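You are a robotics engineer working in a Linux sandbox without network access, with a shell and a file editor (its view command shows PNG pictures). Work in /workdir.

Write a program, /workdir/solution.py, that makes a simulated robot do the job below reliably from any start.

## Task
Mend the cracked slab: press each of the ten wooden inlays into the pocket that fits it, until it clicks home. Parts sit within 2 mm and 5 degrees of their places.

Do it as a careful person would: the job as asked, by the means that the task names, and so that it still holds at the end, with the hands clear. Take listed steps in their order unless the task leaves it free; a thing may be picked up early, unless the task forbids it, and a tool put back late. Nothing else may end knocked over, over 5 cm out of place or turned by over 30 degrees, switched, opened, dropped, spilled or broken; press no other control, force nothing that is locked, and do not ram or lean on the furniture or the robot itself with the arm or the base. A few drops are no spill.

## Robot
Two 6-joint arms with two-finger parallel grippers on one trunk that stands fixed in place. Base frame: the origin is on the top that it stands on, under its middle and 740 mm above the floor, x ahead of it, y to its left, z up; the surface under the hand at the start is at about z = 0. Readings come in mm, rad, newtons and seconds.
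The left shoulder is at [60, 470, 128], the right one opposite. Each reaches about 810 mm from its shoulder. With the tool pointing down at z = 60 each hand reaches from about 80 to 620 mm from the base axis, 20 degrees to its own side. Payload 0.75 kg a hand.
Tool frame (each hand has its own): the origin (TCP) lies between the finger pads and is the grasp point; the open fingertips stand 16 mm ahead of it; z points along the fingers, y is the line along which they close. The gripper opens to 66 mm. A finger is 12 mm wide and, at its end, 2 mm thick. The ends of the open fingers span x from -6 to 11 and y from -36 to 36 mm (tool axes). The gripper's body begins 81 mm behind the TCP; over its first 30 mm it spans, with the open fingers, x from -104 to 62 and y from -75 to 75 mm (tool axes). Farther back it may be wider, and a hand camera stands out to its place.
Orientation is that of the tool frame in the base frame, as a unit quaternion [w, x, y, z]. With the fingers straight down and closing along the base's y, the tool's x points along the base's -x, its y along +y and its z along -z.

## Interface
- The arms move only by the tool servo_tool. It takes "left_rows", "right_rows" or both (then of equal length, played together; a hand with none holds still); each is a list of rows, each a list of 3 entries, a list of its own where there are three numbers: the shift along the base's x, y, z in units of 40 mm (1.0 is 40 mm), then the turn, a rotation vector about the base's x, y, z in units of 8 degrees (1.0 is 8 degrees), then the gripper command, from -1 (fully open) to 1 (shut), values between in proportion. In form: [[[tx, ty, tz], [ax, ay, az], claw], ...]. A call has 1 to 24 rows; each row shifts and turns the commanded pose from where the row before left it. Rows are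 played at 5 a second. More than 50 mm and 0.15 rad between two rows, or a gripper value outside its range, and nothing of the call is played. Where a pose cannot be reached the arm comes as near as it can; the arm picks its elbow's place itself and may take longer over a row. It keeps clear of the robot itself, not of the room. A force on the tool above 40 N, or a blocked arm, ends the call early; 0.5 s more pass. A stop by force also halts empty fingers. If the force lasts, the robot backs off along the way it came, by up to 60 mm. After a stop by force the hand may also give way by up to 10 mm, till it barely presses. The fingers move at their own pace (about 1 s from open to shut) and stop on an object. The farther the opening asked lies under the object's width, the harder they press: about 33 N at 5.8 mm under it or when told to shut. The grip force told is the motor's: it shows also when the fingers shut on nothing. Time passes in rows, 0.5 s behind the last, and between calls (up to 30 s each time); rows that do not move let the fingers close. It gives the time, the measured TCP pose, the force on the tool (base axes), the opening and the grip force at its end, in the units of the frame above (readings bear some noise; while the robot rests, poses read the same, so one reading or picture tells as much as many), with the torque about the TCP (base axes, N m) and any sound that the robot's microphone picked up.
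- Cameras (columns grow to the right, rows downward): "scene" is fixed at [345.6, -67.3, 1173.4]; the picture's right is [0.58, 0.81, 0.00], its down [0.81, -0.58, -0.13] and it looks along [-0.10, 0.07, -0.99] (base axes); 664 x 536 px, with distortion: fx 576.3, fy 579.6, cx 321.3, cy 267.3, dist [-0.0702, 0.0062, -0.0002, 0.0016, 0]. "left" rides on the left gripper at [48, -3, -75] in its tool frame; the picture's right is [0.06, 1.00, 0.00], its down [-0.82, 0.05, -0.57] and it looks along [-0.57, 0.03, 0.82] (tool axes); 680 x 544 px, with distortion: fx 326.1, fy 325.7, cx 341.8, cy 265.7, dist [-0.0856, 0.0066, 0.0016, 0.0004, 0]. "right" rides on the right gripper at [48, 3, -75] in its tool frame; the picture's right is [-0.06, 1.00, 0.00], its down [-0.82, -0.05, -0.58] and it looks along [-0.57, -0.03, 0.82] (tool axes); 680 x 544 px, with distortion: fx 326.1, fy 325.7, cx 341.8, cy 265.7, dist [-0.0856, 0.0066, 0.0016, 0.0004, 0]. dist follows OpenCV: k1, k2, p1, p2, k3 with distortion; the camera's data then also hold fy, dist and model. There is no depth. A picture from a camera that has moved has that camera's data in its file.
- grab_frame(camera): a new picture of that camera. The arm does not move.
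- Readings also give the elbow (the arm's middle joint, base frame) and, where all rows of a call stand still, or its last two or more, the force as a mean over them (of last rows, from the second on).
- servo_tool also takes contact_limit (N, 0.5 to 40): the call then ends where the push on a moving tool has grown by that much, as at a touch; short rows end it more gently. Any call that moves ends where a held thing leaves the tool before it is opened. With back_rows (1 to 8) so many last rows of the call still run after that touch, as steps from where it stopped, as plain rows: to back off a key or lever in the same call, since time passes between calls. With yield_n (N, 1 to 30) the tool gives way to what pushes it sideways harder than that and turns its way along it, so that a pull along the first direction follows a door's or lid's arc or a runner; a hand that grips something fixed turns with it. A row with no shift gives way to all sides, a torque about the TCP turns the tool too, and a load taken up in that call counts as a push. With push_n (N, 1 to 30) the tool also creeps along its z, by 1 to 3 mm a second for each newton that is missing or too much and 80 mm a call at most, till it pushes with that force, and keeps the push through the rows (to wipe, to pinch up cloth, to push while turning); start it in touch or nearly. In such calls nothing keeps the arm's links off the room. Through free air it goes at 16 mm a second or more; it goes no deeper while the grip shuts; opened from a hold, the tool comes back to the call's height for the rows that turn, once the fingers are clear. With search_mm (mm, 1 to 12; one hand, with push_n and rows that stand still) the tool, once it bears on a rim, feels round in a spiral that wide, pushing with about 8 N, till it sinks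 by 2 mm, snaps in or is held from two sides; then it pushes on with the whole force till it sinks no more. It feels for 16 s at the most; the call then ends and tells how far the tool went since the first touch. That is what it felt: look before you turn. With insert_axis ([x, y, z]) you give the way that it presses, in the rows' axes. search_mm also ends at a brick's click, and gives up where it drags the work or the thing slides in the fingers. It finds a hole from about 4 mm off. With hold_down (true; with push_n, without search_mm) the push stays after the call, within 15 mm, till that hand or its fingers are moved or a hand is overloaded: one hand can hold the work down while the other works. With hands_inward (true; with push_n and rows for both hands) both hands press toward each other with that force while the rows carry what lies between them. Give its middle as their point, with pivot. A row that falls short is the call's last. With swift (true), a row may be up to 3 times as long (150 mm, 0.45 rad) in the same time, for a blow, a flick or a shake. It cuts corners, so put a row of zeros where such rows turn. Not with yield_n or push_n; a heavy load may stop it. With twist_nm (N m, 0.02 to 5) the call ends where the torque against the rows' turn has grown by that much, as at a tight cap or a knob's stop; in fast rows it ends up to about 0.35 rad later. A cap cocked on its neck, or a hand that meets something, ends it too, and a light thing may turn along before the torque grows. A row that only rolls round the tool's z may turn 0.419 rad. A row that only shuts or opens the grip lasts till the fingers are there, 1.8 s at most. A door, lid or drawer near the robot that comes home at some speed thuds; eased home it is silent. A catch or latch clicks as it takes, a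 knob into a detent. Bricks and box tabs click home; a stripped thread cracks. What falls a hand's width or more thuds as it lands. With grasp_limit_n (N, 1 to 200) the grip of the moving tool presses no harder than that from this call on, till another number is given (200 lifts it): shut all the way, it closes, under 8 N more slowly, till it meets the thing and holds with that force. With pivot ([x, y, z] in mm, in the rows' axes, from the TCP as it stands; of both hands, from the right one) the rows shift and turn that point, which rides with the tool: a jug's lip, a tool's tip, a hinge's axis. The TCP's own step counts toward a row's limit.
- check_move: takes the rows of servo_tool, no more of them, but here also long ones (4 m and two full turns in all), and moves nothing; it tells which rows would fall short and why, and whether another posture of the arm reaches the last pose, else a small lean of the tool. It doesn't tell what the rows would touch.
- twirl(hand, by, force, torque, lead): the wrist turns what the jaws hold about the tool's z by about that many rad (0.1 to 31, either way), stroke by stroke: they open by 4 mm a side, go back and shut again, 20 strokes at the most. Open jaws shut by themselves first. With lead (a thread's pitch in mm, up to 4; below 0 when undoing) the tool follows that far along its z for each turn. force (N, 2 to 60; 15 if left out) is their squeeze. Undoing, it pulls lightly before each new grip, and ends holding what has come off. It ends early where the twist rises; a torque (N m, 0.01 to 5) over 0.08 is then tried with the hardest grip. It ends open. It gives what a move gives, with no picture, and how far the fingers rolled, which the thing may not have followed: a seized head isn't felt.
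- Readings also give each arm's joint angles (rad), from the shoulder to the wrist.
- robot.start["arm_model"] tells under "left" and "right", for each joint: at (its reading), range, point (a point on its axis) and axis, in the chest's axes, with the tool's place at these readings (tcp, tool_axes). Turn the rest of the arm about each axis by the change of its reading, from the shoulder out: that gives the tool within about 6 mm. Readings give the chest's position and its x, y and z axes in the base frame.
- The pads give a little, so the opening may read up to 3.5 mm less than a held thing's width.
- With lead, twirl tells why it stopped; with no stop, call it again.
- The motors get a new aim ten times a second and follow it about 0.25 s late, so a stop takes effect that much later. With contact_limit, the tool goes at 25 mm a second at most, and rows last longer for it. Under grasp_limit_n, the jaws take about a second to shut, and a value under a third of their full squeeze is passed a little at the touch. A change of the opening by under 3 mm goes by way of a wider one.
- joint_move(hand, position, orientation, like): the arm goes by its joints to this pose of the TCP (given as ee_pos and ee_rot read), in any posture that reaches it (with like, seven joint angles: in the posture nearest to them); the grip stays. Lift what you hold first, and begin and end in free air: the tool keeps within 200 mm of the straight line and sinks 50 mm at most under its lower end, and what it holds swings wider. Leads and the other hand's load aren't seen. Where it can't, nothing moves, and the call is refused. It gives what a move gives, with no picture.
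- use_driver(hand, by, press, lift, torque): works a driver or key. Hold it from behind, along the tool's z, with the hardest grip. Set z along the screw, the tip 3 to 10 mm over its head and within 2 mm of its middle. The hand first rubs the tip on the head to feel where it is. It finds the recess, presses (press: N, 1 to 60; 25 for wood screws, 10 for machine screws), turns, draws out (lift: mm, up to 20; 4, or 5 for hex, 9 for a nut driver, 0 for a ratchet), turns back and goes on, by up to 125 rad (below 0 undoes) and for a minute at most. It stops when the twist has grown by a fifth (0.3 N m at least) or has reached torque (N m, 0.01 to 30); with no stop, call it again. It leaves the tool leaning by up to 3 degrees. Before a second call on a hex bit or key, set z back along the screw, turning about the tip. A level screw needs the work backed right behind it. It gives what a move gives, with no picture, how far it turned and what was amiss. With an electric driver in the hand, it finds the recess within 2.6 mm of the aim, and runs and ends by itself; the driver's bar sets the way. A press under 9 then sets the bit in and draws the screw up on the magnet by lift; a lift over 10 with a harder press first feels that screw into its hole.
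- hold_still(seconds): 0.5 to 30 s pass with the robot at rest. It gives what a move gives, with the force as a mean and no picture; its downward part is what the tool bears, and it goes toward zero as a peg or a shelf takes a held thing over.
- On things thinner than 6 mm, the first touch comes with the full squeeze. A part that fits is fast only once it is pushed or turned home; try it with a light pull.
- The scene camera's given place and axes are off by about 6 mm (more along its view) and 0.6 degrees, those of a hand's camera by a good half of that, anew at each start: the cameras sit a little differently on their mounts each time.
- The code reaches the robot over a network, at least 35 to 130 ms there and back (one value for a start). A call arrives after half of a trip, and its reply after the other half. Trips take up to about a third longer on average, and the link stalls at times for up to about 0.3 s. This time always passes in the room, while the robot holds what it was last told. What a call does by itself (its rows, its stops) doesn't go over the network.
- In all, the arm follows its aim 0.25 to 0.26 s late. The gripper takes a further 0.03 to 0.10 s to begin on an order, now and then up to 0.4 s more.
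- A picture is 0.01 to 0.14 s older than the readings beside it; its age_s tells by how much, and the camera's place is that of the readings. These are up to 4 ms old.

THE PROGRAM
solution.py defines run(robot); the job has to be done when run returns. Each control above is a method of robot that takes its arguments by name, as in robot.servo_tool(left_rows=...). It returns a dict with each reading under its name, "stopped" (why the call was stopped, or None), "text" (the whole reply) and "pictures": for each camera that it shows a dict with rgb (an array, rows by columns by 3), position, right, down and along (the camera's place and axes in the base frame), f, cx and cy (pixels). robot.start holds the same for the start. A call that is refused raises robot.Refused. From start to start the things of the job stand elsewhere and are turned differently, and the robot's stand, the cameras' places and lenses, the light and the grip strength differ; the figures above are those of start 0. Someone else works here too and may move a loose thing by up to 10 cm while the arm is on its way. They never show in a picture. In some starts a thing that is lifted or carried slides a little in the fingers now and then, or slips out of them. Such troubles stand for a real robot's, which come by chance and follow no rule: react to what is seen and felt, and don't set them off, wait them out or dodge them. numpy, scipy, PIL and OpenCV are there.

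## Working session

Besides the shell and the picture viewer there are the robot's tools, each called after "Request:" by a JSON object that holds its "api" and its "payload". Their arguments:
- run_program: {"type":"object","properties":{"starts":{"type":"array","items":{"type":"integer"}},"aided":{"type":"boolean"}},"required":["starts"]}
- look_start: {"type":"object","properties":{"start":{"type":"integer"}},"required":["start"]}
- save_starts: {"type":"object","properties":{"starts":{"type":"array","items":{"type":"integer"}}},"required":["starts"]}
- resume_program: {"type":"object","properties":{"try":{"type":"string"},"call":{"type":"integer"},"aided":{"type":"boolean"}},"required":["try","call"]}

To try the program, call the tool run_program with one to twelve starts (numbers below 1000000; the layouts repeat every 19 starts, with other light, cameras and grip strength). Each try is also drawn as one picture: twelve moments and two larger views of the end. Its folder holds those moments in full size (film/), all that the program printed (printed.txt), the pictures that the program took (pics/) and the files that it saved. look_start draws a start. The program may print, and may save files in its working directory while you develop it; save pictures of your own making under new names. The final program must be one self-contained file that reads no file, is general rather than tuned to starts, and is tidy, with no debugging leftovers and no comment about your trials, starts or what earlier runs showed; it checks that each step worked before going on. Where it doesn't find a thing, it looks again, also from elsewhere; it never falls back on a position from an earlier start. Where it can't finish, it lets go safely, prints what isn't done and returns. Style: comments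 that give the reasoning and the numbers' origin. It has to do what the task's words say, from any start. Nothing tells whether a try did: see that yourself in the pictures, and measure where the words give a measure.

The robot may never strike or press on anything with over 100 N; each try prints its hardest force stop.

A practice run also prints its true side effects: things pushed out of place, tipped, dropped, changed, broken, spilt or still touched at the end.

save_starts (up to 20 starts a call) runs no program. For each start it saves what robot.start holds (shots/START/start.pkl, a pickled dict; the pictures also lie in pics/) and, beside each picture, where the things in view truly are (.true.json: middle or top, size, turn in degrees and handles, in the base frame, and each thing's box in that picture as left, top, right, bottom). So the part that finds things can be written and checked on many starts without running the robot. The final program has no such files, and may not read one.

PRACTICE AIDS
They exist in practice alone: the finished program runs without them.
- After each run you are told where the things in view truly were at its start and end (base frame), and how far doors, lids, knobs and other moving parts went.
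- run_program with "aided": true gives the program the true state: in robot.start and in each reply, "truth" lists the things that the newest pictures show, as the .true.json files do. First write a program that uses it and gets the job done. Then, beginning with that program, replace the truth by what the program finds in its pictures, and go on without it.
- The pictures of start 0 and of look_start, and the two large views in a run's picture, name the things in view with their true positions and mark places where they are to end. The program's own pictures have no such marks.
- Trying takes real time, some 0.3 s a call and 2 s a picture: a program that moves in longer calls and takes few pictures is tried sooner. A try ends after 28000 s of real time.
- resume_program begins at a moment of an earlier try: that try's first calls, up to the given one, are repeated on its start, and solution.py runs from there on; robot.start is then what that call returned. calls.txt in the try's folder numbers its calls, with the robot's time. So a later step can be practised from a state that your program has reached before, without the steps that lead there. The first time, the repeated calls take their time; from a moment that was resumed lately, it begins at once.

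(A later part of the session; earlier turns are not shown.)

```bash
cd /workdir && sed -n 1,270p job.py
```

```text
from plan import *

# ---------------------------------------------------------------------------
# The job
# ---------------------------------------------------------------------------
# Misses of the tool that may remain (x, y, z in mm, then the turns). An inlay's
# chamfer and its play let it in from 1.3 mm off.
GRASP_TOLERANCE = np.r_[1.6, 1.6, 1.0, 1.5 * DEG, 1.5 * DEG, 2.5 * DEG]
PRESS_TOLERANCE = np.r_[1.2, 1.2, 3.0, 3 * DEG, 3 * DEG, 6 * DEG]
PINCH = pose((0, 0, INLAY_HEIGHT - GRIP_DEPTH / 2))    # where the pads hold an inlay
U = np.r_[1, 1, 1, DEG, DEG, DEG]  # dev


def upright(T):
    """The pose stood upright; its height stays as this arm's camera measured it."""
    return level(T @ MIDDLE, (T @ MIDDLE)[2, 3]) @ inv(MIDDLE)


class Job:
    def __init__(self, robot):
        self.robot = robot
        self.arms = [Arm(robot, side) for side in ("left", "right")]
        self.room = Room(self.arms)
        self.scene_camera = None
        self.parked = []
        self.attempt = None    # the tool's pose in the step at hand
        self.shunned = []      # those at which a step failed
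        self.presses = Counter()
        self.sought = False    # whether a lost inlay has been looked for since the last mishap

    # -- getting about

    def travel(self, arm, goal, grip=None):
        for other in self.arms:
            if other is not arm:
                self.park(other)
        if arm in self.parked:
            self.parked.remove(arm)
        arm.follow(plan_way(self.room, arm, arm.within_reach(goal)), grip, 25 if arm.held else 35)

    def park(self, arm):
        """High in front of its shoulder an arm hides least of the table from the scene camera."""
        if arm not in self.parked:
            goal = pose((*arm.shoulder[:2] + (230, 0), 260)) @ DOWN
            arm.follow(plan_way(self.room, arm, goal), speed=25 if arm.held else 44)
            self.parked.append(arm)

    # -- the whole table

    def scene_view(self):
        return View(self.robot.grab_frame(camera="scene")["pictures"]["scene"])

    def take_bearings(self, view):
        """From here on all places are reckoned from the slab as this scene picture shows it."""
        room = self.room
        fit = locate_slab(view, room.filled)
        room.slab = level(view.told @ fit.T, SLAB_TOP)
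        self.scene_camera = view.camera = room.slab @ inv(fit.T)
        room.borders = np.percentile(view.ground(0)[view.colours[0]], (0.3, 99.7), axis=0)
        say('bearings %.2f' % fit.share, six(room.slab) / U, room.borders.ravel())

    def find_slab(self, view):
        """Take the slab's place from a scene picture."""
        room = self.room
        view.camera = self.scene_camera
        fit = fit_slab(view, room.slab, room.filled, spread(3, (0.1, 0.1, 1)), reach=4)
        if fit.share < 0.6:
            fit = max(fit, locate_slab(view, room.filled), key=lambda fit: fit.count)
        say('  scene slab %.2f' % fit.share, gap(view.camera @ fit.T, room.slab) / U)
        if fit.share < 0.35:
            raise Trouble("the slab is not to be seen")
        # From over a metre away its distance is the least sure; it lies on the table.
        seen = view.camera @ fit.T
        sight = seen[:3, 3] - view.camera[:3, 3]
        room.slab = level(shifted(seen, sight * (SLAB_TOP - seen[2, 3]) / sight[2]), SLAB_TOP)

    def survey(self):
        for arm in self.arms:
            self.park(arm)
        view, room = self.scene_view(), self.room
        self.find_slab(view)
        room.borders = np.percentile(view.ground(0)[view.colours[0]], (0.3, 99.7), axis=0)
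        room.note(view, find_pieces(view, room.slab, room.borders, room.missing or KINDS), 14)
        say('survey', [(p.kind.name[0] + p.kind.name[-2:], *p.middle[:2].round().astype(int).tolist()) for p in room.loose])
        return view

    # -- the readings' error

    def sight(self, arm, view):
        """Learn the tool's true pose from a picture of the slab."""
        slab = self.room.slab
        prior = inv(view.camera) @ slab
        # Unmeasured, the camera is up to 9 degrees and 30 mm off; one sighting halves that.
        across, roll, depth = (16, 9, 12) if not arm.sightings else (8, 6, 6) if len(arm.sightings) < 3 else (4, 0, 0)
        distance = (SLAB_TOP - view.camera[2, 3]) / view.camera[2, 2]
        swings = np.array([pose(np.array([b, -a, 0]) * distance / 2, (a / 2, b / 2, 0))
                           for a, b in itertools.product(steps(across, 1.3) * DEG, repeat=2)])
        guesses = swings[:, None] @ poses_round(z=steps(depth, 12), yaw=steps(roll, 3)) @ prior
        fit = fit_slab(view, slab, self.room.filled, spread(15, 4), guesses.reshape(-1, 4, 4), 16)
        say('  sight', arm.side, '%.2f %d' % (fit.share, fit.count), gap(slab @ inv(fit.T), view.camera) / U)
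        if fit.share > 0.7 and fit.count > 250:
            arm.learn(view.sighting, slab @ inv(fit.T) @ inv(arm.mount))

    def calibrate(self, arm):
        """Look at the slab's nearer half with the hand turned and leant in different ways."""
        arm.sightings, arm.error = [], np.zeros(18)
        slab = self.room.slab
        end = np.sign(slab[:2, 1] @ (arm.shoulder - slab[:3, 3])[:2])
        # Along the slab (mm); the hand's turn, lean and roll (degrees); the camera's distance (mm).
        looks = [(110, 0, 0, 0, 250), (130, -80, 0, 0, 210), (150, 0, 15, 15, 200), (90, 100, -10, 0, 200),
                 (140, 30, 0, 0, 280), (160, -40, 0, -10, 240), (120, 60, 10, 0, 230)]
        for along, yaw, lean, roll, distance in looks:
            if len(arm.sightings) < 4:
                tool = pose(turn=(0, 0, arm.sign * yaw * DEG)) @ pose(turn=(arm.sign * roll * DEG, lean * DEG, 0)) @ DOWN
                tool = shifted(tool, apply(slab, (0, end * along, 0)) - apply(tool @ arm.mount, (0, 0, distance)))
                if arm.joints_for(arm.within_reach(tool)) is not None:
                    self.travel(arm, tool)
                    self.sight(arm, arm.look())
        if len(arm.sightings) < 3:
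            raise Trouble(f"the {arm.side} camera does not find the slab")

    def prepare(self, scene):
        self.take_bearings(scene)
        slab = self.room.slab
        for arm in self.arms:
            self.calibrate(arm)
        self.survey()
        # The measures hold only if the slab has lain still meanwhile.
        if np.linalg.norm(gap(self.room.slab, slab) * (1, 1, 0, 0, 0, SLAB_HALF_LENGTH)) > 3:
            raise Trouble("the slab has moved")

    # -- looking closely

    def fit_standing(self, view, kind, T, reach):
        prior = inv(view.camera) @ T
        guesses = prior @ poses_round(steps(reach, 2), steps(reach, 2), yaw=(0,) if kind.round else (-4, 0, 4))
        return fit_inlay(view, kind, prior, spread((6, 6, 3), (1, 1, 6)), guesses)

    def refit(self, view, piece, reach):
        """Measure an inlay anew, within so many mm of where it was seen."""
        if piece.plain:
            fit = self.fit_standing(view, piece.kind, piece.T, reach)
        else:
            fit = refit_fallen(view, piece.kind, piece.T, reach, 4)
        say('  refit %.2f %d' % (fit.share, fit.count), gap(view.camera @ fit.T @ MIDDLE, piece.T @ MIDDLE) / U)
        if fit.share < 0.6:
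            self.room.loose.remove(piece)
            raise Trouble(f"the {piece.kind.name} is not where it was")
        T = view.camera @ fit.T
        piece.T = upright(T) if piece.plain else T @ FLIP if T[2, 2] * piece.T[2, 2] < -0.25 else T

    def identify(self, view, xy, kinds):
        """Find which of these inlays lies near a place, and how; None if there is none."""
        room = self.room
        slab = inv(view.camera) @ room.slab
        explained = view.blocked | view.lines(edges_on_slab(inv(slab)[:3, 3], room.filled), slab)
        for piece in room.loose:
            explained |= SHAPES[piece.kind].cover(view, inv(view.camera) @ piece.T, 3)
        fits = []
        for kind in dict.fromkeys(kinds):
            fits.append((find_fallen(view, kind, xy, 18, room.relief, explained), kind))
            say('  identify', kind.name, '%.2f %d' % (fits[-1][0].share, fits[-1][0].count), six(view.camera @ fits[-1][0].T @ MIDDLE) / U)
            if fits[-1][0].share > 0.85:
                break
        record(self, 'identify', next(a for a in self.arms if a not in self.parked), view, xy=xy, fits=fits, loose=room.loose, filled=room.filled)
        fit, kind = max(fits, key=lambda pair: pair[0].share * pair[0].count)
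        if fit.share < 0.6 or fit.count < 50:
            return None
        T = view.camera @ fit.T
        piece = Piece(kind, T @ FLIP if T[2, 2] < 0 else T)
        room.loose.append(piece)
        if kind in room.fallen:
            room.fallen.remove(kind)
        return piece

    def examine(self, arm, piece):
        """Look at an inlay from above: is it still there, and of the kind that it seemed?"""
        room, view = self.room, arm.look()
        if not piece.plain:
            self.refit(view, piece, 8)
            return piece
        found = [p for p in find_pieces(view, room.slab, room.borders, room.missing) if p.sharp]
        room.note(view, found, 0)
        seen = min(room.loose, key=lambda p: np.linalg.norm(p.middle - piece.middle), default=None)
        if seen is None or np.linalg.norm(seen.middle - piece.middle) > 25:
            raise Trouble(f"the {piece.kind.name} is no longer there")
        fit = self.fit_standing(view, seen.kind, seen.T, 2 if seen in found else 12)
        say('  examine', seen.kind.name, seen in found, '%.2f %d' % (fit.share, fit.count), gap(view.camera @ fit.T, piece.T) / U)
        if fit.share > 0.75 and seen.kind not in room.fallen:
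            seen.T, seen.sharp = upright(view.camera @ fit.T), True
            return seen
        room.loose.remove(seen)
        seen = self.identify(view, seen.middle, room.fallen + [seen.kind] + self.unaccounted())
        if seen is None:
            raise Trouble(f"the {piece.kind.name} does not look as it should")
        return seen

    def unaccounted(self):
        """The kinds of inlay that are not known to be anywhere for sure."""
        room = self.room
        known = [piece.kind for piece in room.loose if piece.sharp] + [arm.held.kind for arm in self.arms if arm.held]
        return [kind for kind in room.missing if kind not in known]

    def hunt(self):
        """Look for a lost inlay: where the scene shows stray wood, over the slab, then over the table."""
        room = self.room
        self.sought = True
        spots = find_strays(self.survey(), room.slab, room.inlays)[:3]
        spots += [apply(room.slab, (0, y, 0))[:2] for y in (-160, 0, 160)]
        spots += [np.array([x, y]) for x in (110, 300, 490) for y in (-540, -340, -120, 120, 340, 540)
                  if room.clearance(np.array([x, y, 0.0]), []) > 0]
        for spot in spots:
            if not room.lost:
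                return
            say('hunt', spot)
            arm, tool = plan_touch(room, (*spot, SLAB_TOP + 100))
            self.travel(arm, tool, OPEN)
            view = arm.look()
            room.note(view, [p for p in find_pieces(view, room.slab, room.borders, room.missing) if p.sharp], 0)
            for xy in find_strays(view, room.slab, room.inlays)[:2]:
                if room.lost:
                    self.identify(view, xy, room.fallen or self.unaccounted())
        if room.lost:
            raise Trouble("an inlay is nowhere to be seen")

    # -- picking up

    def choose(self, pieces, busy):
        """The cheapest grasp; changing arms takes a little longer."""
        grasps = [plan(self.room, arm, piece, self.shunned) for piece in pieces for arm in self.arms
                  for plan in (plan_grasp, plan_righting) if plan is plan_grasp or piece.T[2, 2] < 0.9]
        return min(filter(None, grasps), key=lambda grasp: grasp.cost + 1.5 * (grasp.arm is not busy), default=None)

    def pick(self, grasp):
        arm, room = grasp.arm, self.room
        self.attempt = grasp.piece.T @ grasp.tool
        self.travel(arm, backed(self.attempt, 70), OPEN)
        piece = self.examine(arm, grasp.piece)
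        grasp = self.choose([piece], arm)
        if grasp is None or grasp.arm is not arm:
            return
        kind, self.attempt = piece.kind, piece.T @ grasp.tool
        above = backed(self.attempt, 19 if piece.flat else 32)
        grip = min(max(grasp.opening, kind.width + 16), OPEN)
        if np.linalg.norm(gap(above, arm.tool)[3:]) > 20 * DEG:
            self.travel(arm, above, grip)
        else:
            arm.go(arm.within_reach(above), grip)
        self.refit(arm.look(), piece, 4)
        tool = piece.T @ grasp.tool
        arm.go(tool, grasp.opening, speed=8)
        arm.settle(tool, GRASP_TOLERANCE, 5)
        if np.abs(gap(tool, arm.tool)[:3]).max() > 3.5:
            raise Trouble(f"the fingers don't get round the {kind.name}")
        arm.stay(1, grip=0)
        say('  shut', arm.opening, grasp.width)
        # The pads give by up to 3.5 mm, and in a waist their edges bear a little to its sides.
        if not -4 < arm.opening - grasp.width < 6:
            raise Trouble(f"the fingers missed the {kind.name}")
        room.loose.remove(piece)
        arm.held, arm.sounds = Piece(kind, grasp.held, piece.plain), ""
        arm.go(arm.within_reach(shifted(arm.tool, (0, 0, 22))), speed=10)
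        if piece.plain:
            self.fit_held(arm, arm.look(), over_table=True)

    def fit_held(self, arm, view, over_table):
        """Measure the inlay in the fingers; between the pads it can slide and swing.

        Against the slab's grain the measure is less sure, so there the old one stands
        unless the new one fits clearly better.
```

```bash
cd /workdir && sed -n 270,519p job.py
```

```text
        unless the new one fits clearly better.
        """
        kind, prior = arm.held.kind, inv(arm.mount) @ arm.held.T
        fingers = [walls_of(apply(inv(arm.mount), solid)) for solid in finger_solids(arm.opening)]
        guesses = prior @ PINCH @ poses_round(x=steps(7.5, 1.5), z=steps(4.5, 1.5), pitch=steps(12, 3)) @ inv(PINCH)

        def fitted(mm, degrees, *how):
            return fit_inlay(view, kind, prior, carried(PINCH) @ spread(mm, degrees) @ carried(PINCH).T, *how, fingers)

        if over_table:
            fit = fitted((2, 0.7, 2), (1, 2.5, 2), guesses, GREENER, 8)
        else:
            fit = fitted(0.05, 0.1, None, ANY_CHANGE, 1.5)
            say('  still %.2f %d' % (fit.share, fit.count))
            if fit.share < 0.85:
                slid = fitted((2, 0.2, 2), (0.3, 2.5, 0.3), guesses, ANY_CHANGE, 5)
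                fit = slid if slid.count > 1.2 * fit.count else fit
        record(self, 'held', arm, view, kind=kind, prior=prior, over_table=over_table, fit=fit)
        say('  held %.2f %d' % (fit.share, fit.count), six(inv(prior) @ fit.T) / U)
        if fit.share < 0.5:
            arm.held.sharp = False
            raise Trouble(f"the {kind.name} is not well in the fingers")
        arm.held.T = arm.mount @ fit.T

    # -- setting down and pressing in

    def let_go(self, arm, room_to_spare=18):
        arm.held = None
        arm.stay(1, grip=min(arm.opening + room_to_spare, OPEN))
        arm.withdraw(backed(arm.tool, 32))

    def set_down(self, arm):
        room, held = self.room, arm.held
        place = plan_set_down(room, arm, held.kind, held.T)
        if place is None:
            raise Trouble(f"no room to set the {held.kind.name} down")
        tool = place @ inv(held.T)
        self.travel(arm, shifted(tool, (0, 0, 14)))
        arm.go(shifted(tool, (0, 0, -3)), speed=4)
        say('  set down', six(place) / U, gap(arm.tool, tool) / U, arm.force)
        flat = abs(place[2, 2]) > 0.99
        lengthwise = (arm.tool @ held.T)[:2, 0]
        room.loose.append(Piece(held.kind, pose((*apply(arm.tool @ held.T, MIDDLE[:3, 3])[:2], 0),
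                                                (0, 0, np.arctan2(*lengthwise[::-1]))), flat))
        if not flat:
            room.fallen.append(held.kind)
        self.let_go(arm, 18 if flat else 8)

    def fit_pocket(self, arm, view, kind):
        """The slab's pose as this camera sees it, near one pocket."""
        room, pocket = self.room, pose((*kind.pocket, 0))
        if arm.held:
            view.blocked = view.blocked | SHAPES[kind].cover(view, inv(arm.mount) @ arm.held.T, 4)
        nearby = poses_round(steps(9, 1.5), steps(9, 1.5), yaw=(-2, 0, 2))
        guesses = inv(view.camera) @ room.slab @ pocket @ nearby @ inv(pocket)
        fit = fit_slab(view, room.slab, room.filled, spread(3, 1), guesses)
        say('  slab %.2f %d' % (fit.share, fit.count), gap(view.camera @ fit.T @ pocket, room.slab @ pocket) / U)
        if fit.share < 0.5:
            raise Trouble("the slab is not where it was")
        room.slab = level(view.camera @ fit.T, SLAB_TOP)
        return view.camera @ fit.T

    def insert(self, arm, place):
        """Bring the held inlay over its pocket by sight, and lower it till it is well in."""
        kind = arm.held.kind
        slab = self.room.slab
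        # Its ends, too, should be within 0.4 mm.
        yaw = 3 * DEG if kind.round else 0.4 / (kind.length / 2)
        tolerance = np.r_[0.5, 0.5, 1.2, 0.8 * DEG, 0.8 * DEG, yaw]

        def tool_at(height):
            return slab @ pose((0, 0, height)) @ place @ inv(arm.held.T)

        def offset():
            return six(inv(slab @ place) @ arm.tool @ arm.held.T)

        def measure():
            view = arm.look()
            self.fit_held(arm, view, over_table=False)
            return self.fit_pocket(arm, view, kind)

        self.attempt = tool_at(0)
        self.travel(arm, tool_at(24))
        slab = measure()
        for trial in range(4):
            arm.go(tool_at(4), speed=8)
            if trial == 0:
                slab = measure()
            arm.settle(tool_at(3), tolerance)
            say('  hover', offset() / U)
            arm.go(tool_at(-8), speed=2.5)
            say('  down', offset() / U, arm.force)
            if offset()[2] < -2.5:
                return tool_at(-POCKET_DEPTH - 2)
            slab = measure()
            say('  rim', offset() / U)
        raise Trouble(f"the {kind.name} does not go into its pocket")

    def seat(self, arm, place):
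        room, held = self.room, arm.held
        home = self.insert(arm, place)
        room.started.append(held.kind)
        arm.held = None    # from here on the pocket holds it
        # Fingertips that reach farther down than it stands proud would only press on the slab.
        if apply(inv(held.T), finger_points(0)[:8])[:, 2].min() > POCKET_DEPTH - 0.5:
            arm.go(home, speed=3)
            arm.press((12, 20))
        self.count_click(arm, held.kind)
        self.let_go(arm)

    def count_click(self, arm, kind):
        if arm.clicked:
            self.room.started.remove(kind)
            self.room.seated.append(kind)

    def press_home(self, kind):
        """Press with the shut fingertips on an inlay that stands in its pocket but has not clicked."""
        room = self.room
        arm, tool = plan_touch(room, apply(room.slab @ seat(kind), (0, 0, INLAY_HEIGHT)), self.shunned)
        self.attempt = tool
        self.travel(arm, backed(tool, 40), OPEN)
        view = arm.look()
        home = self.fit_pocket(arm, view, kind) @ seat(kind)
        prior = inv(view.camera) @ home @ pose((0, 0, 3))
        guesses = prior @ poses_round(z=steps(9, 1.5) + 6, pitch=steps(6, 3))
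        fit = fit_proud(view, kind, prior, spread((0.6, 0.6, 5), (2, 4, 0.6)), guesses)
        off = six(inv(home) @ view.camera @ fit.T)
        say('press home', kind.name, '%.2f %d' % (fit.share, fit.count), off / U)
        record(self, 'proud', arm, view, kind=kind, prior=prior, fit=fit)
        self.presses[kind] += 1
        if fit.share > 0.5 and off[2] < 1.5 and self.presses[kind] > 3:
            print(f"The {kind.name} sits on its pocket's floor and goes no deeper, though no click was heard.")
            room.started.remove(kind)
            room.seated.append(kind)
        elif fit.share < 0.5 or off[2] > POCKET_DEPTH - 1 or self.presses[kind] > 3:
            room.started.remove(kind)
            room.fallen.append(kind)
            self.presses[kind] = 0
            raise Trouble(f"the {kind.name} has to be put in anew")
        else:
            # The middle first; then its ends in turn, beginning with the higher one.
            along = (0, -1, 1)[self.presses[kind] - 1] * np.sign(off[4]) * (kind.length - kind.width) / 3
            tool = shifted(tool, apply(view.camera @ fit.T, (along, 0, INLAY_HEIGHT)) - apply(tool, TIP))
            arm.sounds = ""
            arm.go(shifted(tool, (0, 0, 8)), grip=2, speed=8)
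            arm.settle(shifted(tool, (0, 0, 7)), PRESS_TOLERANCE, 4)
            arm.go(shifted(tool, (0, 0, -3)), speed=3)
            arm.press((12, 20, 30))
            self.count_click(arm, kind)
            arm.withdraw(shifted(arm.tool, (0, 0, 25)))

    def deliver(self, arm):
        room, held = self.room, arm.held
        place, cost = plan_seating(room, arm, held.kind, held.T, self.shunned)
        tips = apply(inv(held.T), finger_points(0)[:8])[:, 2].min()
        well_held = held.sharp and tips > 9 and abs(held.T[2, 2]) > np.cos((MOST_LEAN + 4) * DEG)
        say('deliver', held.kind.name, '%.1f' % cost, tips.round(1))
        if well_held and cost < relay_cost(room, held.kind) and not room.obstructed(held):
            self.seat(arm, place)
        else:
            self.set_down(arm)

    # -- the main loop

    def step(self):
        room = self.room
        for arm in self.arms:
            if arm.held:
                return self.deliver(arm)
        if room.lost and not (self.sought and (room.loose or room.started)):
            return self.hunt()
        if room.started:
            return self.press_home(room.started[0])
        for piece in room.loose:
            if piece.kind in room.filled:
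                piece.kind = min(room.missing, key=lambda kind: abs(kind.length - piece.kind.length))
                piece.sharp = False
        # What lies on the slab comes first, for it is in the way.
        busy = next((arm for arm in self.arms if arm not in self.parked), None)
        grasp = (self.choose([piece for piece in room.loose if not piece.plain], busy)
                 or self.choose([piece for piece in room.loose if not room.obstructed(piece)], busy))
        if grasp is None:
            raise Trouble("no inlay is within reach")
        say('pick', grasp.piece.kind.name, grasp.arm.side, '%.1f' % grasp.cost, grasp.piece.middle, 'call', self.robot.n)
        self.pick(grasp)

    def recover(self):
        """After a mishap: free the hands of what they don't hold, and take stock."""
        room = self.room
        if self.attempt is not None:
            self.shunned.append(self.attempt)
        for arm in self.arms:
            if arm in self.parked:
                continue
            arm.stay(1)
            if arm.held and arm.clicked:
                room.started.append(arm.held.kind)
                arm.held = None
            elif arm.held and arm.opening < 3:
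                room.fallen.append(arm.held.kind)
                arm.held, self.sought = None, False
            elif arm.held:
                arm.withdraw(shifted(arm.tool, (0, 0, 20)))
                continue
            self.let_go(arm)
        self.survey()

    def work(self):
        """Take step after step; a mishap is followed by taking stock, up to a limit."""
        scene, ready, shaken, mishaps = View(self.robot.start["pictures"]["scene"]), False, False, 0
        for _ in range(120):
            if len(self.room.seated) == len(KINDS) or mishaps > 15:
                return
            try:
                checkpoint(self)  # dev
                if self.scene_camera is None or not self.measured:
                    self.prepare(scene or self.scene_view())
                    self.measured = True
                elif shaken:
                    self.recover()
                else:
                    self.attempt = None
                    self.step()
                shaken = False
            except (Trouble, self.robot.Refused) as trouble:
                print("Trying again:", trouble)
                scene, shaken, mishaps = None, True, mishaps + 1

    measured = False

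    def finish(self):
        for arm in self.arms:
            for action in (self.set_down, self.let_go, self.park):
                if arm.held or action == self.park:
                    try:
                        action(arm)
                    except (Trouble, self.robot.Refused) as trouble:
                        print("While clearing the hands:", trouble)
        left = [kind.name for kind in KINDS if kind not in self.room.seated]
        print("Not done: " + ", ".join(left) if left else "All ten inlays are home.")


def run(robot):
    job = Job(robot)
    for arm in job.arms:
        fit = find_mount(View(robot.start["pictures"][arm.side]), arm.nominal_mount, arm.opening)
        arm.mount = inv(fit.T)
        say('mount %.2f' % fit.share, six(inv(arm.nominal_mount) @ arm.mount) / U)
    job.work()
    job.finish()
```

```bash
cd /workdir && cat t6.py; cat tp.py; cat lay.py; cat show.py; cat solution.py | head -60; ls runs; python - <<'E'
import pickle
m=pickle.load(open('runs/017_start0/map.pkl','rb'))
print(type(m),len(m)); print(m[:3] if isinstance(m,list) else list(m.items())[:3])
E
```

```text
from job import *
from devlog import *
import re
start,out=pickle.load(open('runs/017_start0/map.pkl','rb'))
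class R: pass
r=R(); r.start=start; A=Arm(r,'right')
ax=A.chain.points[0]; res={}
for az,yaw,lean,op,rs,tools,text in out:
    m=re.search(r"row (\d+): ([^;]*); short by ([\d.]+)",text); i=int(m[1])-1
    T=between(tools[i],tools[i-1],float(m[3])/8)
    p=apply(T,np.concatenate([finger_points(op),BODY])); rr=np.linalg.norm(p[:,:2]-ax[:2],axis=1)
    g=rr-np.interp(p[:,2],[20,65,110],[120,100,82])
    res.setdefault((lean,op),[]).append('%d@%d'%(g.min(),p[g.argmin(),2]))
for k,v in res.items(): print(k,*v)
"""planner alone, with the true places"""
from lay import *
from plan import *
import time,sys
np.set_printoptions(precision=0,suppress=True,linewidth=200)
class R: pass
KN={k.name:k for k in KINDS}
for s in map(int,sys.argv[1:]) if sys.argv[1:] else range(19):
  r=R(); r.start=pickle.load(open(f'shots/{s}/start.pkl','rb')); arms=[Arm(r,h) for h in('left','right')]
  room=Room(arms); T=truth(s); sl=T.pop('slab')['centre']; room.slab=pose((*sl[:2],30)); room.borders=np.array([[-100,sl[1]-650],[sl[0]+377,sl[1]+650]])
  room.loose=[Piece(KN[n],pose((*t['centre'][:2],0),(0,0,(t['yaw']-90)*DEG))) for n,t in T.items()]
  out=[]; t0=time.time(); worst=99
  def mv(a,goal):
      global worst
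      try: k=plan_way(room,a,goal)
      except Trouble: out.append('NOWAY'); k=np.array([a.joints_for(goal)])
      tools=np.array([a.chain.forward(q)[0] for q in k]); worst=min(worst,room.fixed_clearance(placed(tools,BODY)).min())
      a.q=k[-1]; a.read=tools[-1]
  while room.loose and len(out)<25:
    G=[g for g in (plan_grasp(room,a,p) for p in room.loose for a in arms) if g]
    if not G: out.append('STUCK %s'%[(p.kind.name,p.middle) for p in room.loose]); break
    g=min(G,key=lambda g:g.cost); a=g.arm; k=g.piece.kind; tool=g.piece.T@g.tool
    mv(a,a.within_reach(backed(tool,70))); mv(a,tool); room.loose.remove(g.piece); a.held=Piece(k,g.held)
    lean=np.degrees(np.arcsin(g.held[0,2])); pl,c=plan_seating(room,a,k,g.held); odd=np.degrees(np.linalg.norm(turn_of(inv(g.tool)@inv(g.held)@inv(g.held)@g.held))) 
    txt='%s%s%s:%.0f'%(a.side[0].upper(),k.name[0],k.name[-2:],g.cost)+('/l%.0f'%lean if abs(lean)>1 else '')+('/o%.0f'%g.opening if g.opening>k.waist+21 and not k.round else '')
    if c<relay_cost(room,k) and abs(lean)<21: room.seated.append(k); mv(a,shifted(room.slab@pl@inv(g.held),(0,0,25)))
    else:
        pl=plan_set_down(room,a,k,g.held)
        if pl is None: out.append(txt+' NOSPOT'); break
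        room.loose.append(Piece(k,pl)); txt+='>(%d,%d)'%tuple(pl[:2,3]); mv(a,pl@inv(g.held))
    a.held=None; out.append(txt)
  print(s,len(out),'%.0fs'%(time.time()-t0),'gap%.0f'%worst,' '.join(out))
import json,numpy as np,cv2,pickle
from vis import *
def truth(s):
    out={}
    for c in('scene','left','right'):
        for t in json.load(open(f'/workdir/shots/{s}/pics/000_{c}.true.json'))['things']:
            out[name(t)]=t
    return out
def name(t):
    if 'slab' in t['name']: return 'slab'
    return ('round %d'%round(t['size'][0]) if 'round' in t['name'] else 'butterfly %d'%round(max(t['size'][:2])))
def ortho(v,z=0,S=0.42):
    X,Y=np.meshgrid(np.arange(-150,900,1/S),np.arange(-800,800,1/S),indexing='ij')
    px=v.project(apply(inv(v.told),np.stack([X,Y,0*X+z],-1))).astype('f4')
    im=cv2.remap(v.rgb[...,::-1].astype('u1'),px,None,cv2.INTER_LINEAR)
    for x in range(-100,900,100):
        for y in range(-700,800,100): cv2.circle(im,(int((y+800)*S),int((x+150)*S)),2 if x*y else 3,(0,0,255) if x*y else (255,255,0),-1)
    return im
if __name__=='__main__':
  ims=[]
  for s in range(19):
    d=pickle.load(open(f'shots/{s}/start.pkl','rb')); v=View(d['pictures']['scene'])
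    if s in (0,2,5,8,12,17): ims.append(ortho(v))
    T=truth(s); sl=T.pop('slab')['centre']; txt=[]
    for n,t in T.items():
        x,y,_=t['centre']; sh=np.array([60,470*np.sign(y)]); o=np.array([x,y])-sh; r=np.hypot(*o)
        off=(t['yaw']-90-np.degrees(np.arctan2(o[1],o[0]))+90)%180-90
        nm=n[0]+n[-2:]
        if r>565 or r<170: txt.append('%s(%d,%d) r%d off%d'%(nm,x,y,r,off))
        if np.hypot(x,y)<135: txt.append('%s POLE(%d,%d) axis%d'%(nm,x,y,(t['yaw']-90+90)%180-90))
    print(s,sl[:2],len(T),v.told[:3,3],txt)
  cv2.imwrite('v/a.png',np.vstack([np.hstack(ims[:3]),np.hstack(ims[3:])]))
"""show.py run n n n ... : the pictures of these calls (or the next picture after), side by side"""
import sys,cv2
from devlog import *
def mosaic(ims,cols=3,name='v/a.png',scale=1):
    ims=[cv2.resize(i,(int(680*scale),int(544*scale)),interpolation=cv2.INTER_AREA) for i in ims]
    cols=min(cols,len(ims))
    while len(ims)%cols: ims.append(ims[0]*0)
    cv2.imwrite(name,np.vstack([np.hstack(ims[i:i+cols]) for i in range(0,len(ims),cols)]))
if __name__=='__main__':
    ims=[]
    for a in sys.argv[1:]:
        if not a.isdigit(): P={n:r['pictures'] for n,name,kw,r in read_log('runs/'+a) if name=='grab_frame'}; continue
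        n=min(m for m in P if m>=int(a)); (c,p),=P[n].items(); im=np.ascontiguousarray(np.asarray(p['rgb'])[...,::-1]); cv2.putText(im,str(n),(5,20),0,.7,(255,255,255),2); ims.append(im)
    mosaic(ims,scale=0.8)
import sys; sys.path.insert(0,'/workdir')
import plan
plan.GRIP_DEPTH=13
from job import *
import job as J, arm as AR
from devlog import *
import devlog
def run(robot):
    job=resume(robot,'016_start2',20); room=job.room
    rng=np.random.default_rng(1)
    AR.say=lambda *a:None; J.say=lambda *a:None
    for name in ('butterfly 64','round 16'):
        piece=[p for p in room.loose if p.kind.name==name][0]
        job.pick(job.choose([piece],None)); arm=[a for a in job.arms if a.held][0]; kind=arm.held.kind
        place,_=plan_seating(room,arm,kind,arm.held.T); slab=room.slab
        def tool_at(h,x=0,y=0): return slab@pose((x,y,h))@place@inv(arm.held.T)
        def offset(): return six(inv(slab@place)@arm.tool@arm.held.T)/U
        def measure():
            view=arm.look(); job.fit_held(arm,view,False); return job.fit_pocket(arm,view,kind)
        job.travel(arm,tool_at(24)); slab=measure()
        for trial in range(12):
            arm.withdraw(tool_at(10)); arm.go(tool_at(4),speed=8); s0=slab; slab=measure()
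            a=rng.uniform(0,6.28); d=2*np.array([np.cos(a),np.sin(a)])
            arm.settle(tool_at(3,*d),np.r_[.8,.8,1.5,DEG,DEG,.8*DEG],3)
            arm.go(tool_at(-6,*d),speed=2.5); o=offset(); t0=arm.reply['clock']
            print(name,trial,'slab moved',gap(slab,s0)[:2],'rim',o,arm.force)
            if o[2]<-2.5: continue
            try:
              if trial%2==0:
                arm.stay(2,push_n=8,search_mm=4,insert_axis=[0,0,-1])
                print('    search %.1fs'%(arm.reply['clock']-t0),offset(),arm.force,arm.reply['text'].split('\n')[-1][:200])
              else:
                for r in (0,1.0,1.8):
                    z=offset()[2]
                    pts=[tool_at(z)] if r==0 else [tool_at(z,r*np.cos(b),r*np.sin(b)) for b in np.arange(9)*np.pi/4]+[tool_at(z)]
                    arm.follow(arm.way(pts),speed=0.8)
                    print('    wiggle',r,'%.1fs'%(arm.reply['clock']-t0),offset(),arm.force)
                    if offset()[2]<-2.5: break
            except Trouble as e: print('    T',e,offset())
        arm.withdraw(tool_at(24)); job.set_down(arm)
002_start10
003_start0
004_start3
005_start3
006_start3
007_start3
008_start3
009_start3
010_start3
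011_start3
012_start3
013_start3
014_start0
015_start0
016_start1
016_start2
016_start4
017_start0
018_start2
<class 'tuple'> 2Traceback (most recent call last):
  File "<stdin>", line 3, in <module>
AttributeError: 'tuple' object has no attribute 'items'
```

```bash
cd /workdir && sed -n 1,140p runs/016_start1/printed.txt | cut -c1-170
```

```text
mount 1.00 [-4.5  2.2  6.4  0.   0.1 -0.2]
mount 0.99 [ 1.9  2.7  3.6  0.  -0.5 -0.2]
bearings 0.53 [311.4  54.2  30.    0.    0.    0.9] [-110.7 -593.1  686.6  698. ]
  sight left 0.93 752 [-12.4  -0.9  -0.3  -0.8  -1.1   1.1]
  sight left 0.95 1366 [-0.8  2.2  0.2  0.3  0.1  0. ]
  sight left 0.96 543 [ 1.   0.9  0.4 -0.2  0.3  0.1]
  sight left 0.92 801 [ 0.3 -0.5 -1.1  0.1 -0.1 -0. ]
  sight right 0.93 681 [-11.2   4.5   4.5   3.1   1.9  -1. ]
  sight right 0.95 1337 [ 0.1 -1.2 -0.5 -0.   0.   0. ]
  sight right 0.92 455 [ 0.3 -0.4 -1.1  0.1  0.  -0. ]
  sight right 0.96 541 [ 0.  -0.3 -0.2  0.1  0.1 -0.2]
  scene slab 0.94 [-0.1  0.3 -0.7 -0.  -0.   0. ]
survey [('b64', 216, 538), ('b40', 168, 297), ('r30', 104, 118), ('b48', 120, -63), ('b72', 396, 359), ('b80', 485, 100), ('b88', 289, -436), ('r16', 490, -38), ('b56', 3
pick butterfly 64 left 0.0 [215.6 538.1  11. ] call 20
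  examine butterfly 64 True 0.88 242 [ 1.9  0.1  0.2  0.8  1.2 -3.6]
  refit 0.93 219 [-0.4  0.3  0.5 -0.1  0.8 -0.2]
      settled 1 [ 0.3 -1.3  0.4 -0.  -0.5 -0.1]
  shut 13.3 11.2
  held 0.99 134 [-1.9  0.3  0.4  0.2 -0.1 -1. ]
deliver butterfly 64 0.0 14.0
  still 0.88 119
  held 0.88 119 [-0. -0.  0.  0.  0. -0.]
  slab 0.91 325 [ 0.2  0.2  0.2 -0.1 -0.  -0. ]
  still 0.99 133
  held 0.99 133 [-0. -0.  0.  0.  0.  0.]
  slab 0.88 309 [-0.3  0.1  0.  -0.1  0.  -0. ]
      settled 7 [-0.1 -0.3  1.1  0.1 -0.4 -0.2]
  hover [-0.1  0.2  2.  -0.1  0.4  0.2]
  down [ 0.4  0.  -7.  -0.2  0.1 -0.4] [0.4 0.4 3.7]
    #42 75.7  ['heard: snap']
      ease [301.6 184.2  48. ] [ 0.9 -0.6  3.1] heard: snap
pick butterfly 72 left 0.2 [395.8 359.1  11. ] call 45
  examine butterfly 72 True 1.00 261 [ 0.1 -0.5 -0.6  1.   0.4 -0.6]
  refit 1.00 259 [ 0.   0.3  0.5  0.7  0.2 -0.1]
      settled 1 [ 1.  -0.3 -0.2  0.1 -0.1 -0.3]
  shut 13.9 12.5
  held 0.99 141 [ 0.1  0.1 -0.   0.1 -0.4  0.1]
deliver butterfly 72 0.2 14.5
  still 0.92 132
  held 0.92 132 [-0.  0.  0.  0. -0. -0.]
  slab 0.89 358 [ 0.3 -0.2  0.1  0.  -0.1 -0. ]
  still 0.97 139
  held 0.97 139 [-0.  0.  0.  0.  0.  0.]
  slab 0.79 246 [-0.1 -0.2 -0.2  0.  -0.1  0. ]
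      settled 2 [-0.1  0.4 -0.3  0.  -0.2  0.2]
  hover [ 0.   0.4  3.3  0.  -0.2 -0.2]
  down [-0.1  0.9 -4.   0.7  0.3 -0.3] [ 0.4 -1.6  2.4]
    #64 105.9  ['heard: snap']
      push 12 [320.6  25.8  48.1] [-0.9 -1.  14.4] heard: snap
      ease [320.6  25.8  48.2] [-2.4  3.   1.2] heard: snap
pick butterfly 48 left 0.4 [119.5 -63.1  11. ] call 67
  examine butterfly 48 True 0.99 196 [2.1 0.3 0.4 0.3 0.  0.1]
  refit 0.05 10 [ 3.8  2.7  0.3 -0.   0.   0.2]
Trying again: the butterfly 48 is not where it was
  scene slab 0.93 [-0.1  0.2 -0.9 -0.  -0.  -0. ]
survey [('b40', 168, 297), ('r30', 104, 118), ('b80', 484, 100), ('b88', 289, -436), ('r16', 490, -38), ('b56', 383, -360), ('r22', 447, -252), ('b48', 178, -88)]
pick round 22 right 0.0 [ 447.3 -252.5   11. ] call 77
  examine round 22 True 1.00 144 [ 0.4 -0.5  2.4 -0.2 -0.8  1.5]
  refit 1.00 144 [ 0.1 -0.  -0.4 -0.2 -1.  -1.4]
      settled 0 [ 1.2  0.2 -0.7  0.3 -0.  -0.4]
  shut 20.4 22
  held 1.00 91 [ 2.1  0.   0.5  0.2 -1.8  0.1]
deliver round 22 0.0 13.9
  still 0.98 89
  held 0.98 89 [-0.  0. -0. -0.  0.  0.]
  slab 0.84 191 [-0.  -0.3  0.1  0.  -0.1 -0. ]
  still 0.98 89
  held 0.98 89 [-0.  0. -0. -0.  0.  0.]
  slab 0.85 164 [ 0.2  0.2  0.3 -0.2  0.  -0.1]
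      settled 1 [ 0.4  0.3  0.4 -0.1  0.2 -0. ]
  hover [-0.3 -0.2  2.6  0.1 -0.2  0. ]
  down [ 0.1  0.3 -8.1 -0.1 -0.2 -0.1] [1.1 0.3 2.8]
    #92 145.2  ['heard: snap']
      ease [ 275.1 -122.3   49. ] [0.9 0.7 2.8] heard: snap
pick butterfly 56 right 0.1 [ 383.  -360.3   11. ] call 95
  examine butterfly 56 True 0.97 226 [-0.2  0.3  0.8  0.1  0.6 -0.2]
  refit 0.99 197 [ 0.7  0.2  0.4  0.5  0.3 -0.1]
      settled 0 [-0.1  0.2 -1.  -0.1 -0.1 -0.2]
  shut 9.5 8.3
  held 1.00 105 [-0.5 -0.1  0.6 -0.5 -0.4  0. ]
deliver butterfly 56 0.1 13.8
  still 0.96 101
  held 0.96 101 [ 0. -0. -0.  0. -0. -0.]
  slab 0.86 313 [-0.1  0.3  0.2 -0.1  0.   0.1]
  still 0.99 104
  held 0.99 104 [-0. -0. -0. -0.  0.  0.]
  slab 0.83 268 [-0.  -0.1  0.4 -0.   0.1 -0. ]
      unsettled [-0.2 -0.8 -0.7 -0.1 -0.   0.1]
  hover [-0.2 -0.8  3.7 -0.1 -0.  -0.1]
  down [-1.5 -2.4 -0.6 -0.7  0.4 -0.1] [ 1.   3.  11.3]
  still 0.96 101
  held 0.96 101 [ 0.1 -0.   0.   0.  -0.1  0. ]
  slab 0.79 238 [ 0.1 -0.2  0.6 -0.   0.1 -0. ]
  rim [-1.2 -2.6 -0.8 -0.7  0.3 -0. ]
      settled 3 [-0.3 -0.4  0.9 -0.  -0.1 -0. ]
  hover [-0.3 -0.4  2.1 -0.  -0.1  0. ]
  down [-0.6 -0.3 -1.5 -0.3  0.1 -0. ] [ 1.6  2.2 10.8]
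  still 0.92 97
  held 0.92 97 [ 0.1 -0.1  0.   0.  -0.2  0.1]
  slab 0.79 219 [-0.   0.   0.2 -0.   0.   0. ]
  rim [-0.5 -0.3 -1.1 -0.2 -0.2  0.1]
      settled 4 [ 0.5  0.4  0.8 -0.1 -0.3  0. ]
  hover [ 0.6  0.3  2.2 -0.1 -0.3 -0. ]
  down [ 1.   0.7 -7.  -0.1 -0.3  0. ] [0.2 1.3 2.8]
    #131 190.5  ['heard: snap']
      ease [311.5 -26.7  47.8] [-0.6 -2.3  3.3] heard: snap
pick round 30 right 1.8 [103.6 118.   11. ] call 134
  examine round 30 True 1.00 80 [ 1.5 -1.  -0.6  0.   0.1  3. ]
  refit 1.00 80 [ 0.4  0.2 -0.3  0.2  0.1 -0.1]
      settled 0 [ 0.8  1.5 -0.   0.2  0.  -0.1]
  shut 28.2 30
  held 0.98 100 [-0.4  0.  -0.3  0.1 -0.7  0.2]
deliver round 30 0.0 14.8
  still 0.86 88
  held 0.86 88 [ 0.1 -0.  -0.  -0.  -0.1 -0. ]
  slab 0.99 226 [-0.2 -0.6  0.8  0.1 -0.1  0. ]
  still 0.86 88
  held 0.86 88 [ 0.  -0.  -0.  -0.  -0.1 -0. ]
  slab 0.80 115 [ 0.1  0.2  0.6  0.4 -0.3  0. ]
      settled 1 [ 0.2  0.   0.9  0.3  0.  -0.6]
  hover [-0.2 -0.3  2.1 -0.3 -0.   0.6]
  down [ 0.5 -0.3 -5.5  0.3 -0.4  0.2] [2.3 3.2 2.6]
    #153 238.2  ['heard: snap']
      ease [ 363.7 -127.8   49.5] [0.9 0.9 4.8] heard: snap
  scene slab 0.92 [-0.3  0.8 -1.1 -0.  -0.   0. ]
survey [('b40', 168, 297), ('b80', 484, 100), ('b88', 289, -436), ('r16', 490, -38), ('b48', 178, -88)]
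pick butterfly 80 left 2.0 [484.5 100.1  11. ] call 158
  examine butterfly 80 True 1.00 258 [-0.2 -0.3 -0.6 -1.  -0.1 -0.2]
  refit 0.94 198 [-0.5 -0.1 -0.3 -1.  -0.2  0. ]
      settled 1 [-0.2  0.1 -0.8  0.1  0.1  0.1]
  shut 10.5 9.6
  held 1.00 95 [-0.2 -0.1 -0.8 -0.3 -1.3 -0.5]
deliver butterfly 80 0.0 15.2
  still 0.97 90
  held 0.97 90 [ 0.  -0.  -0.   0.   0.   0.1]
  slab 0.92 385 [ 0.3 -0.  -0.  -0.1  0.  -0. ]
  still 1.00 93
  held 1.00 93 [-0.  -0.  -0.   0.   0.1  0. ]
  slab 0.92 275 [-0.1  0.2  0.1 -0.1  0.1  0. ]
      unsettled [-0.1 -0.9 -1.3  0.4  0.1 -0.2]
```

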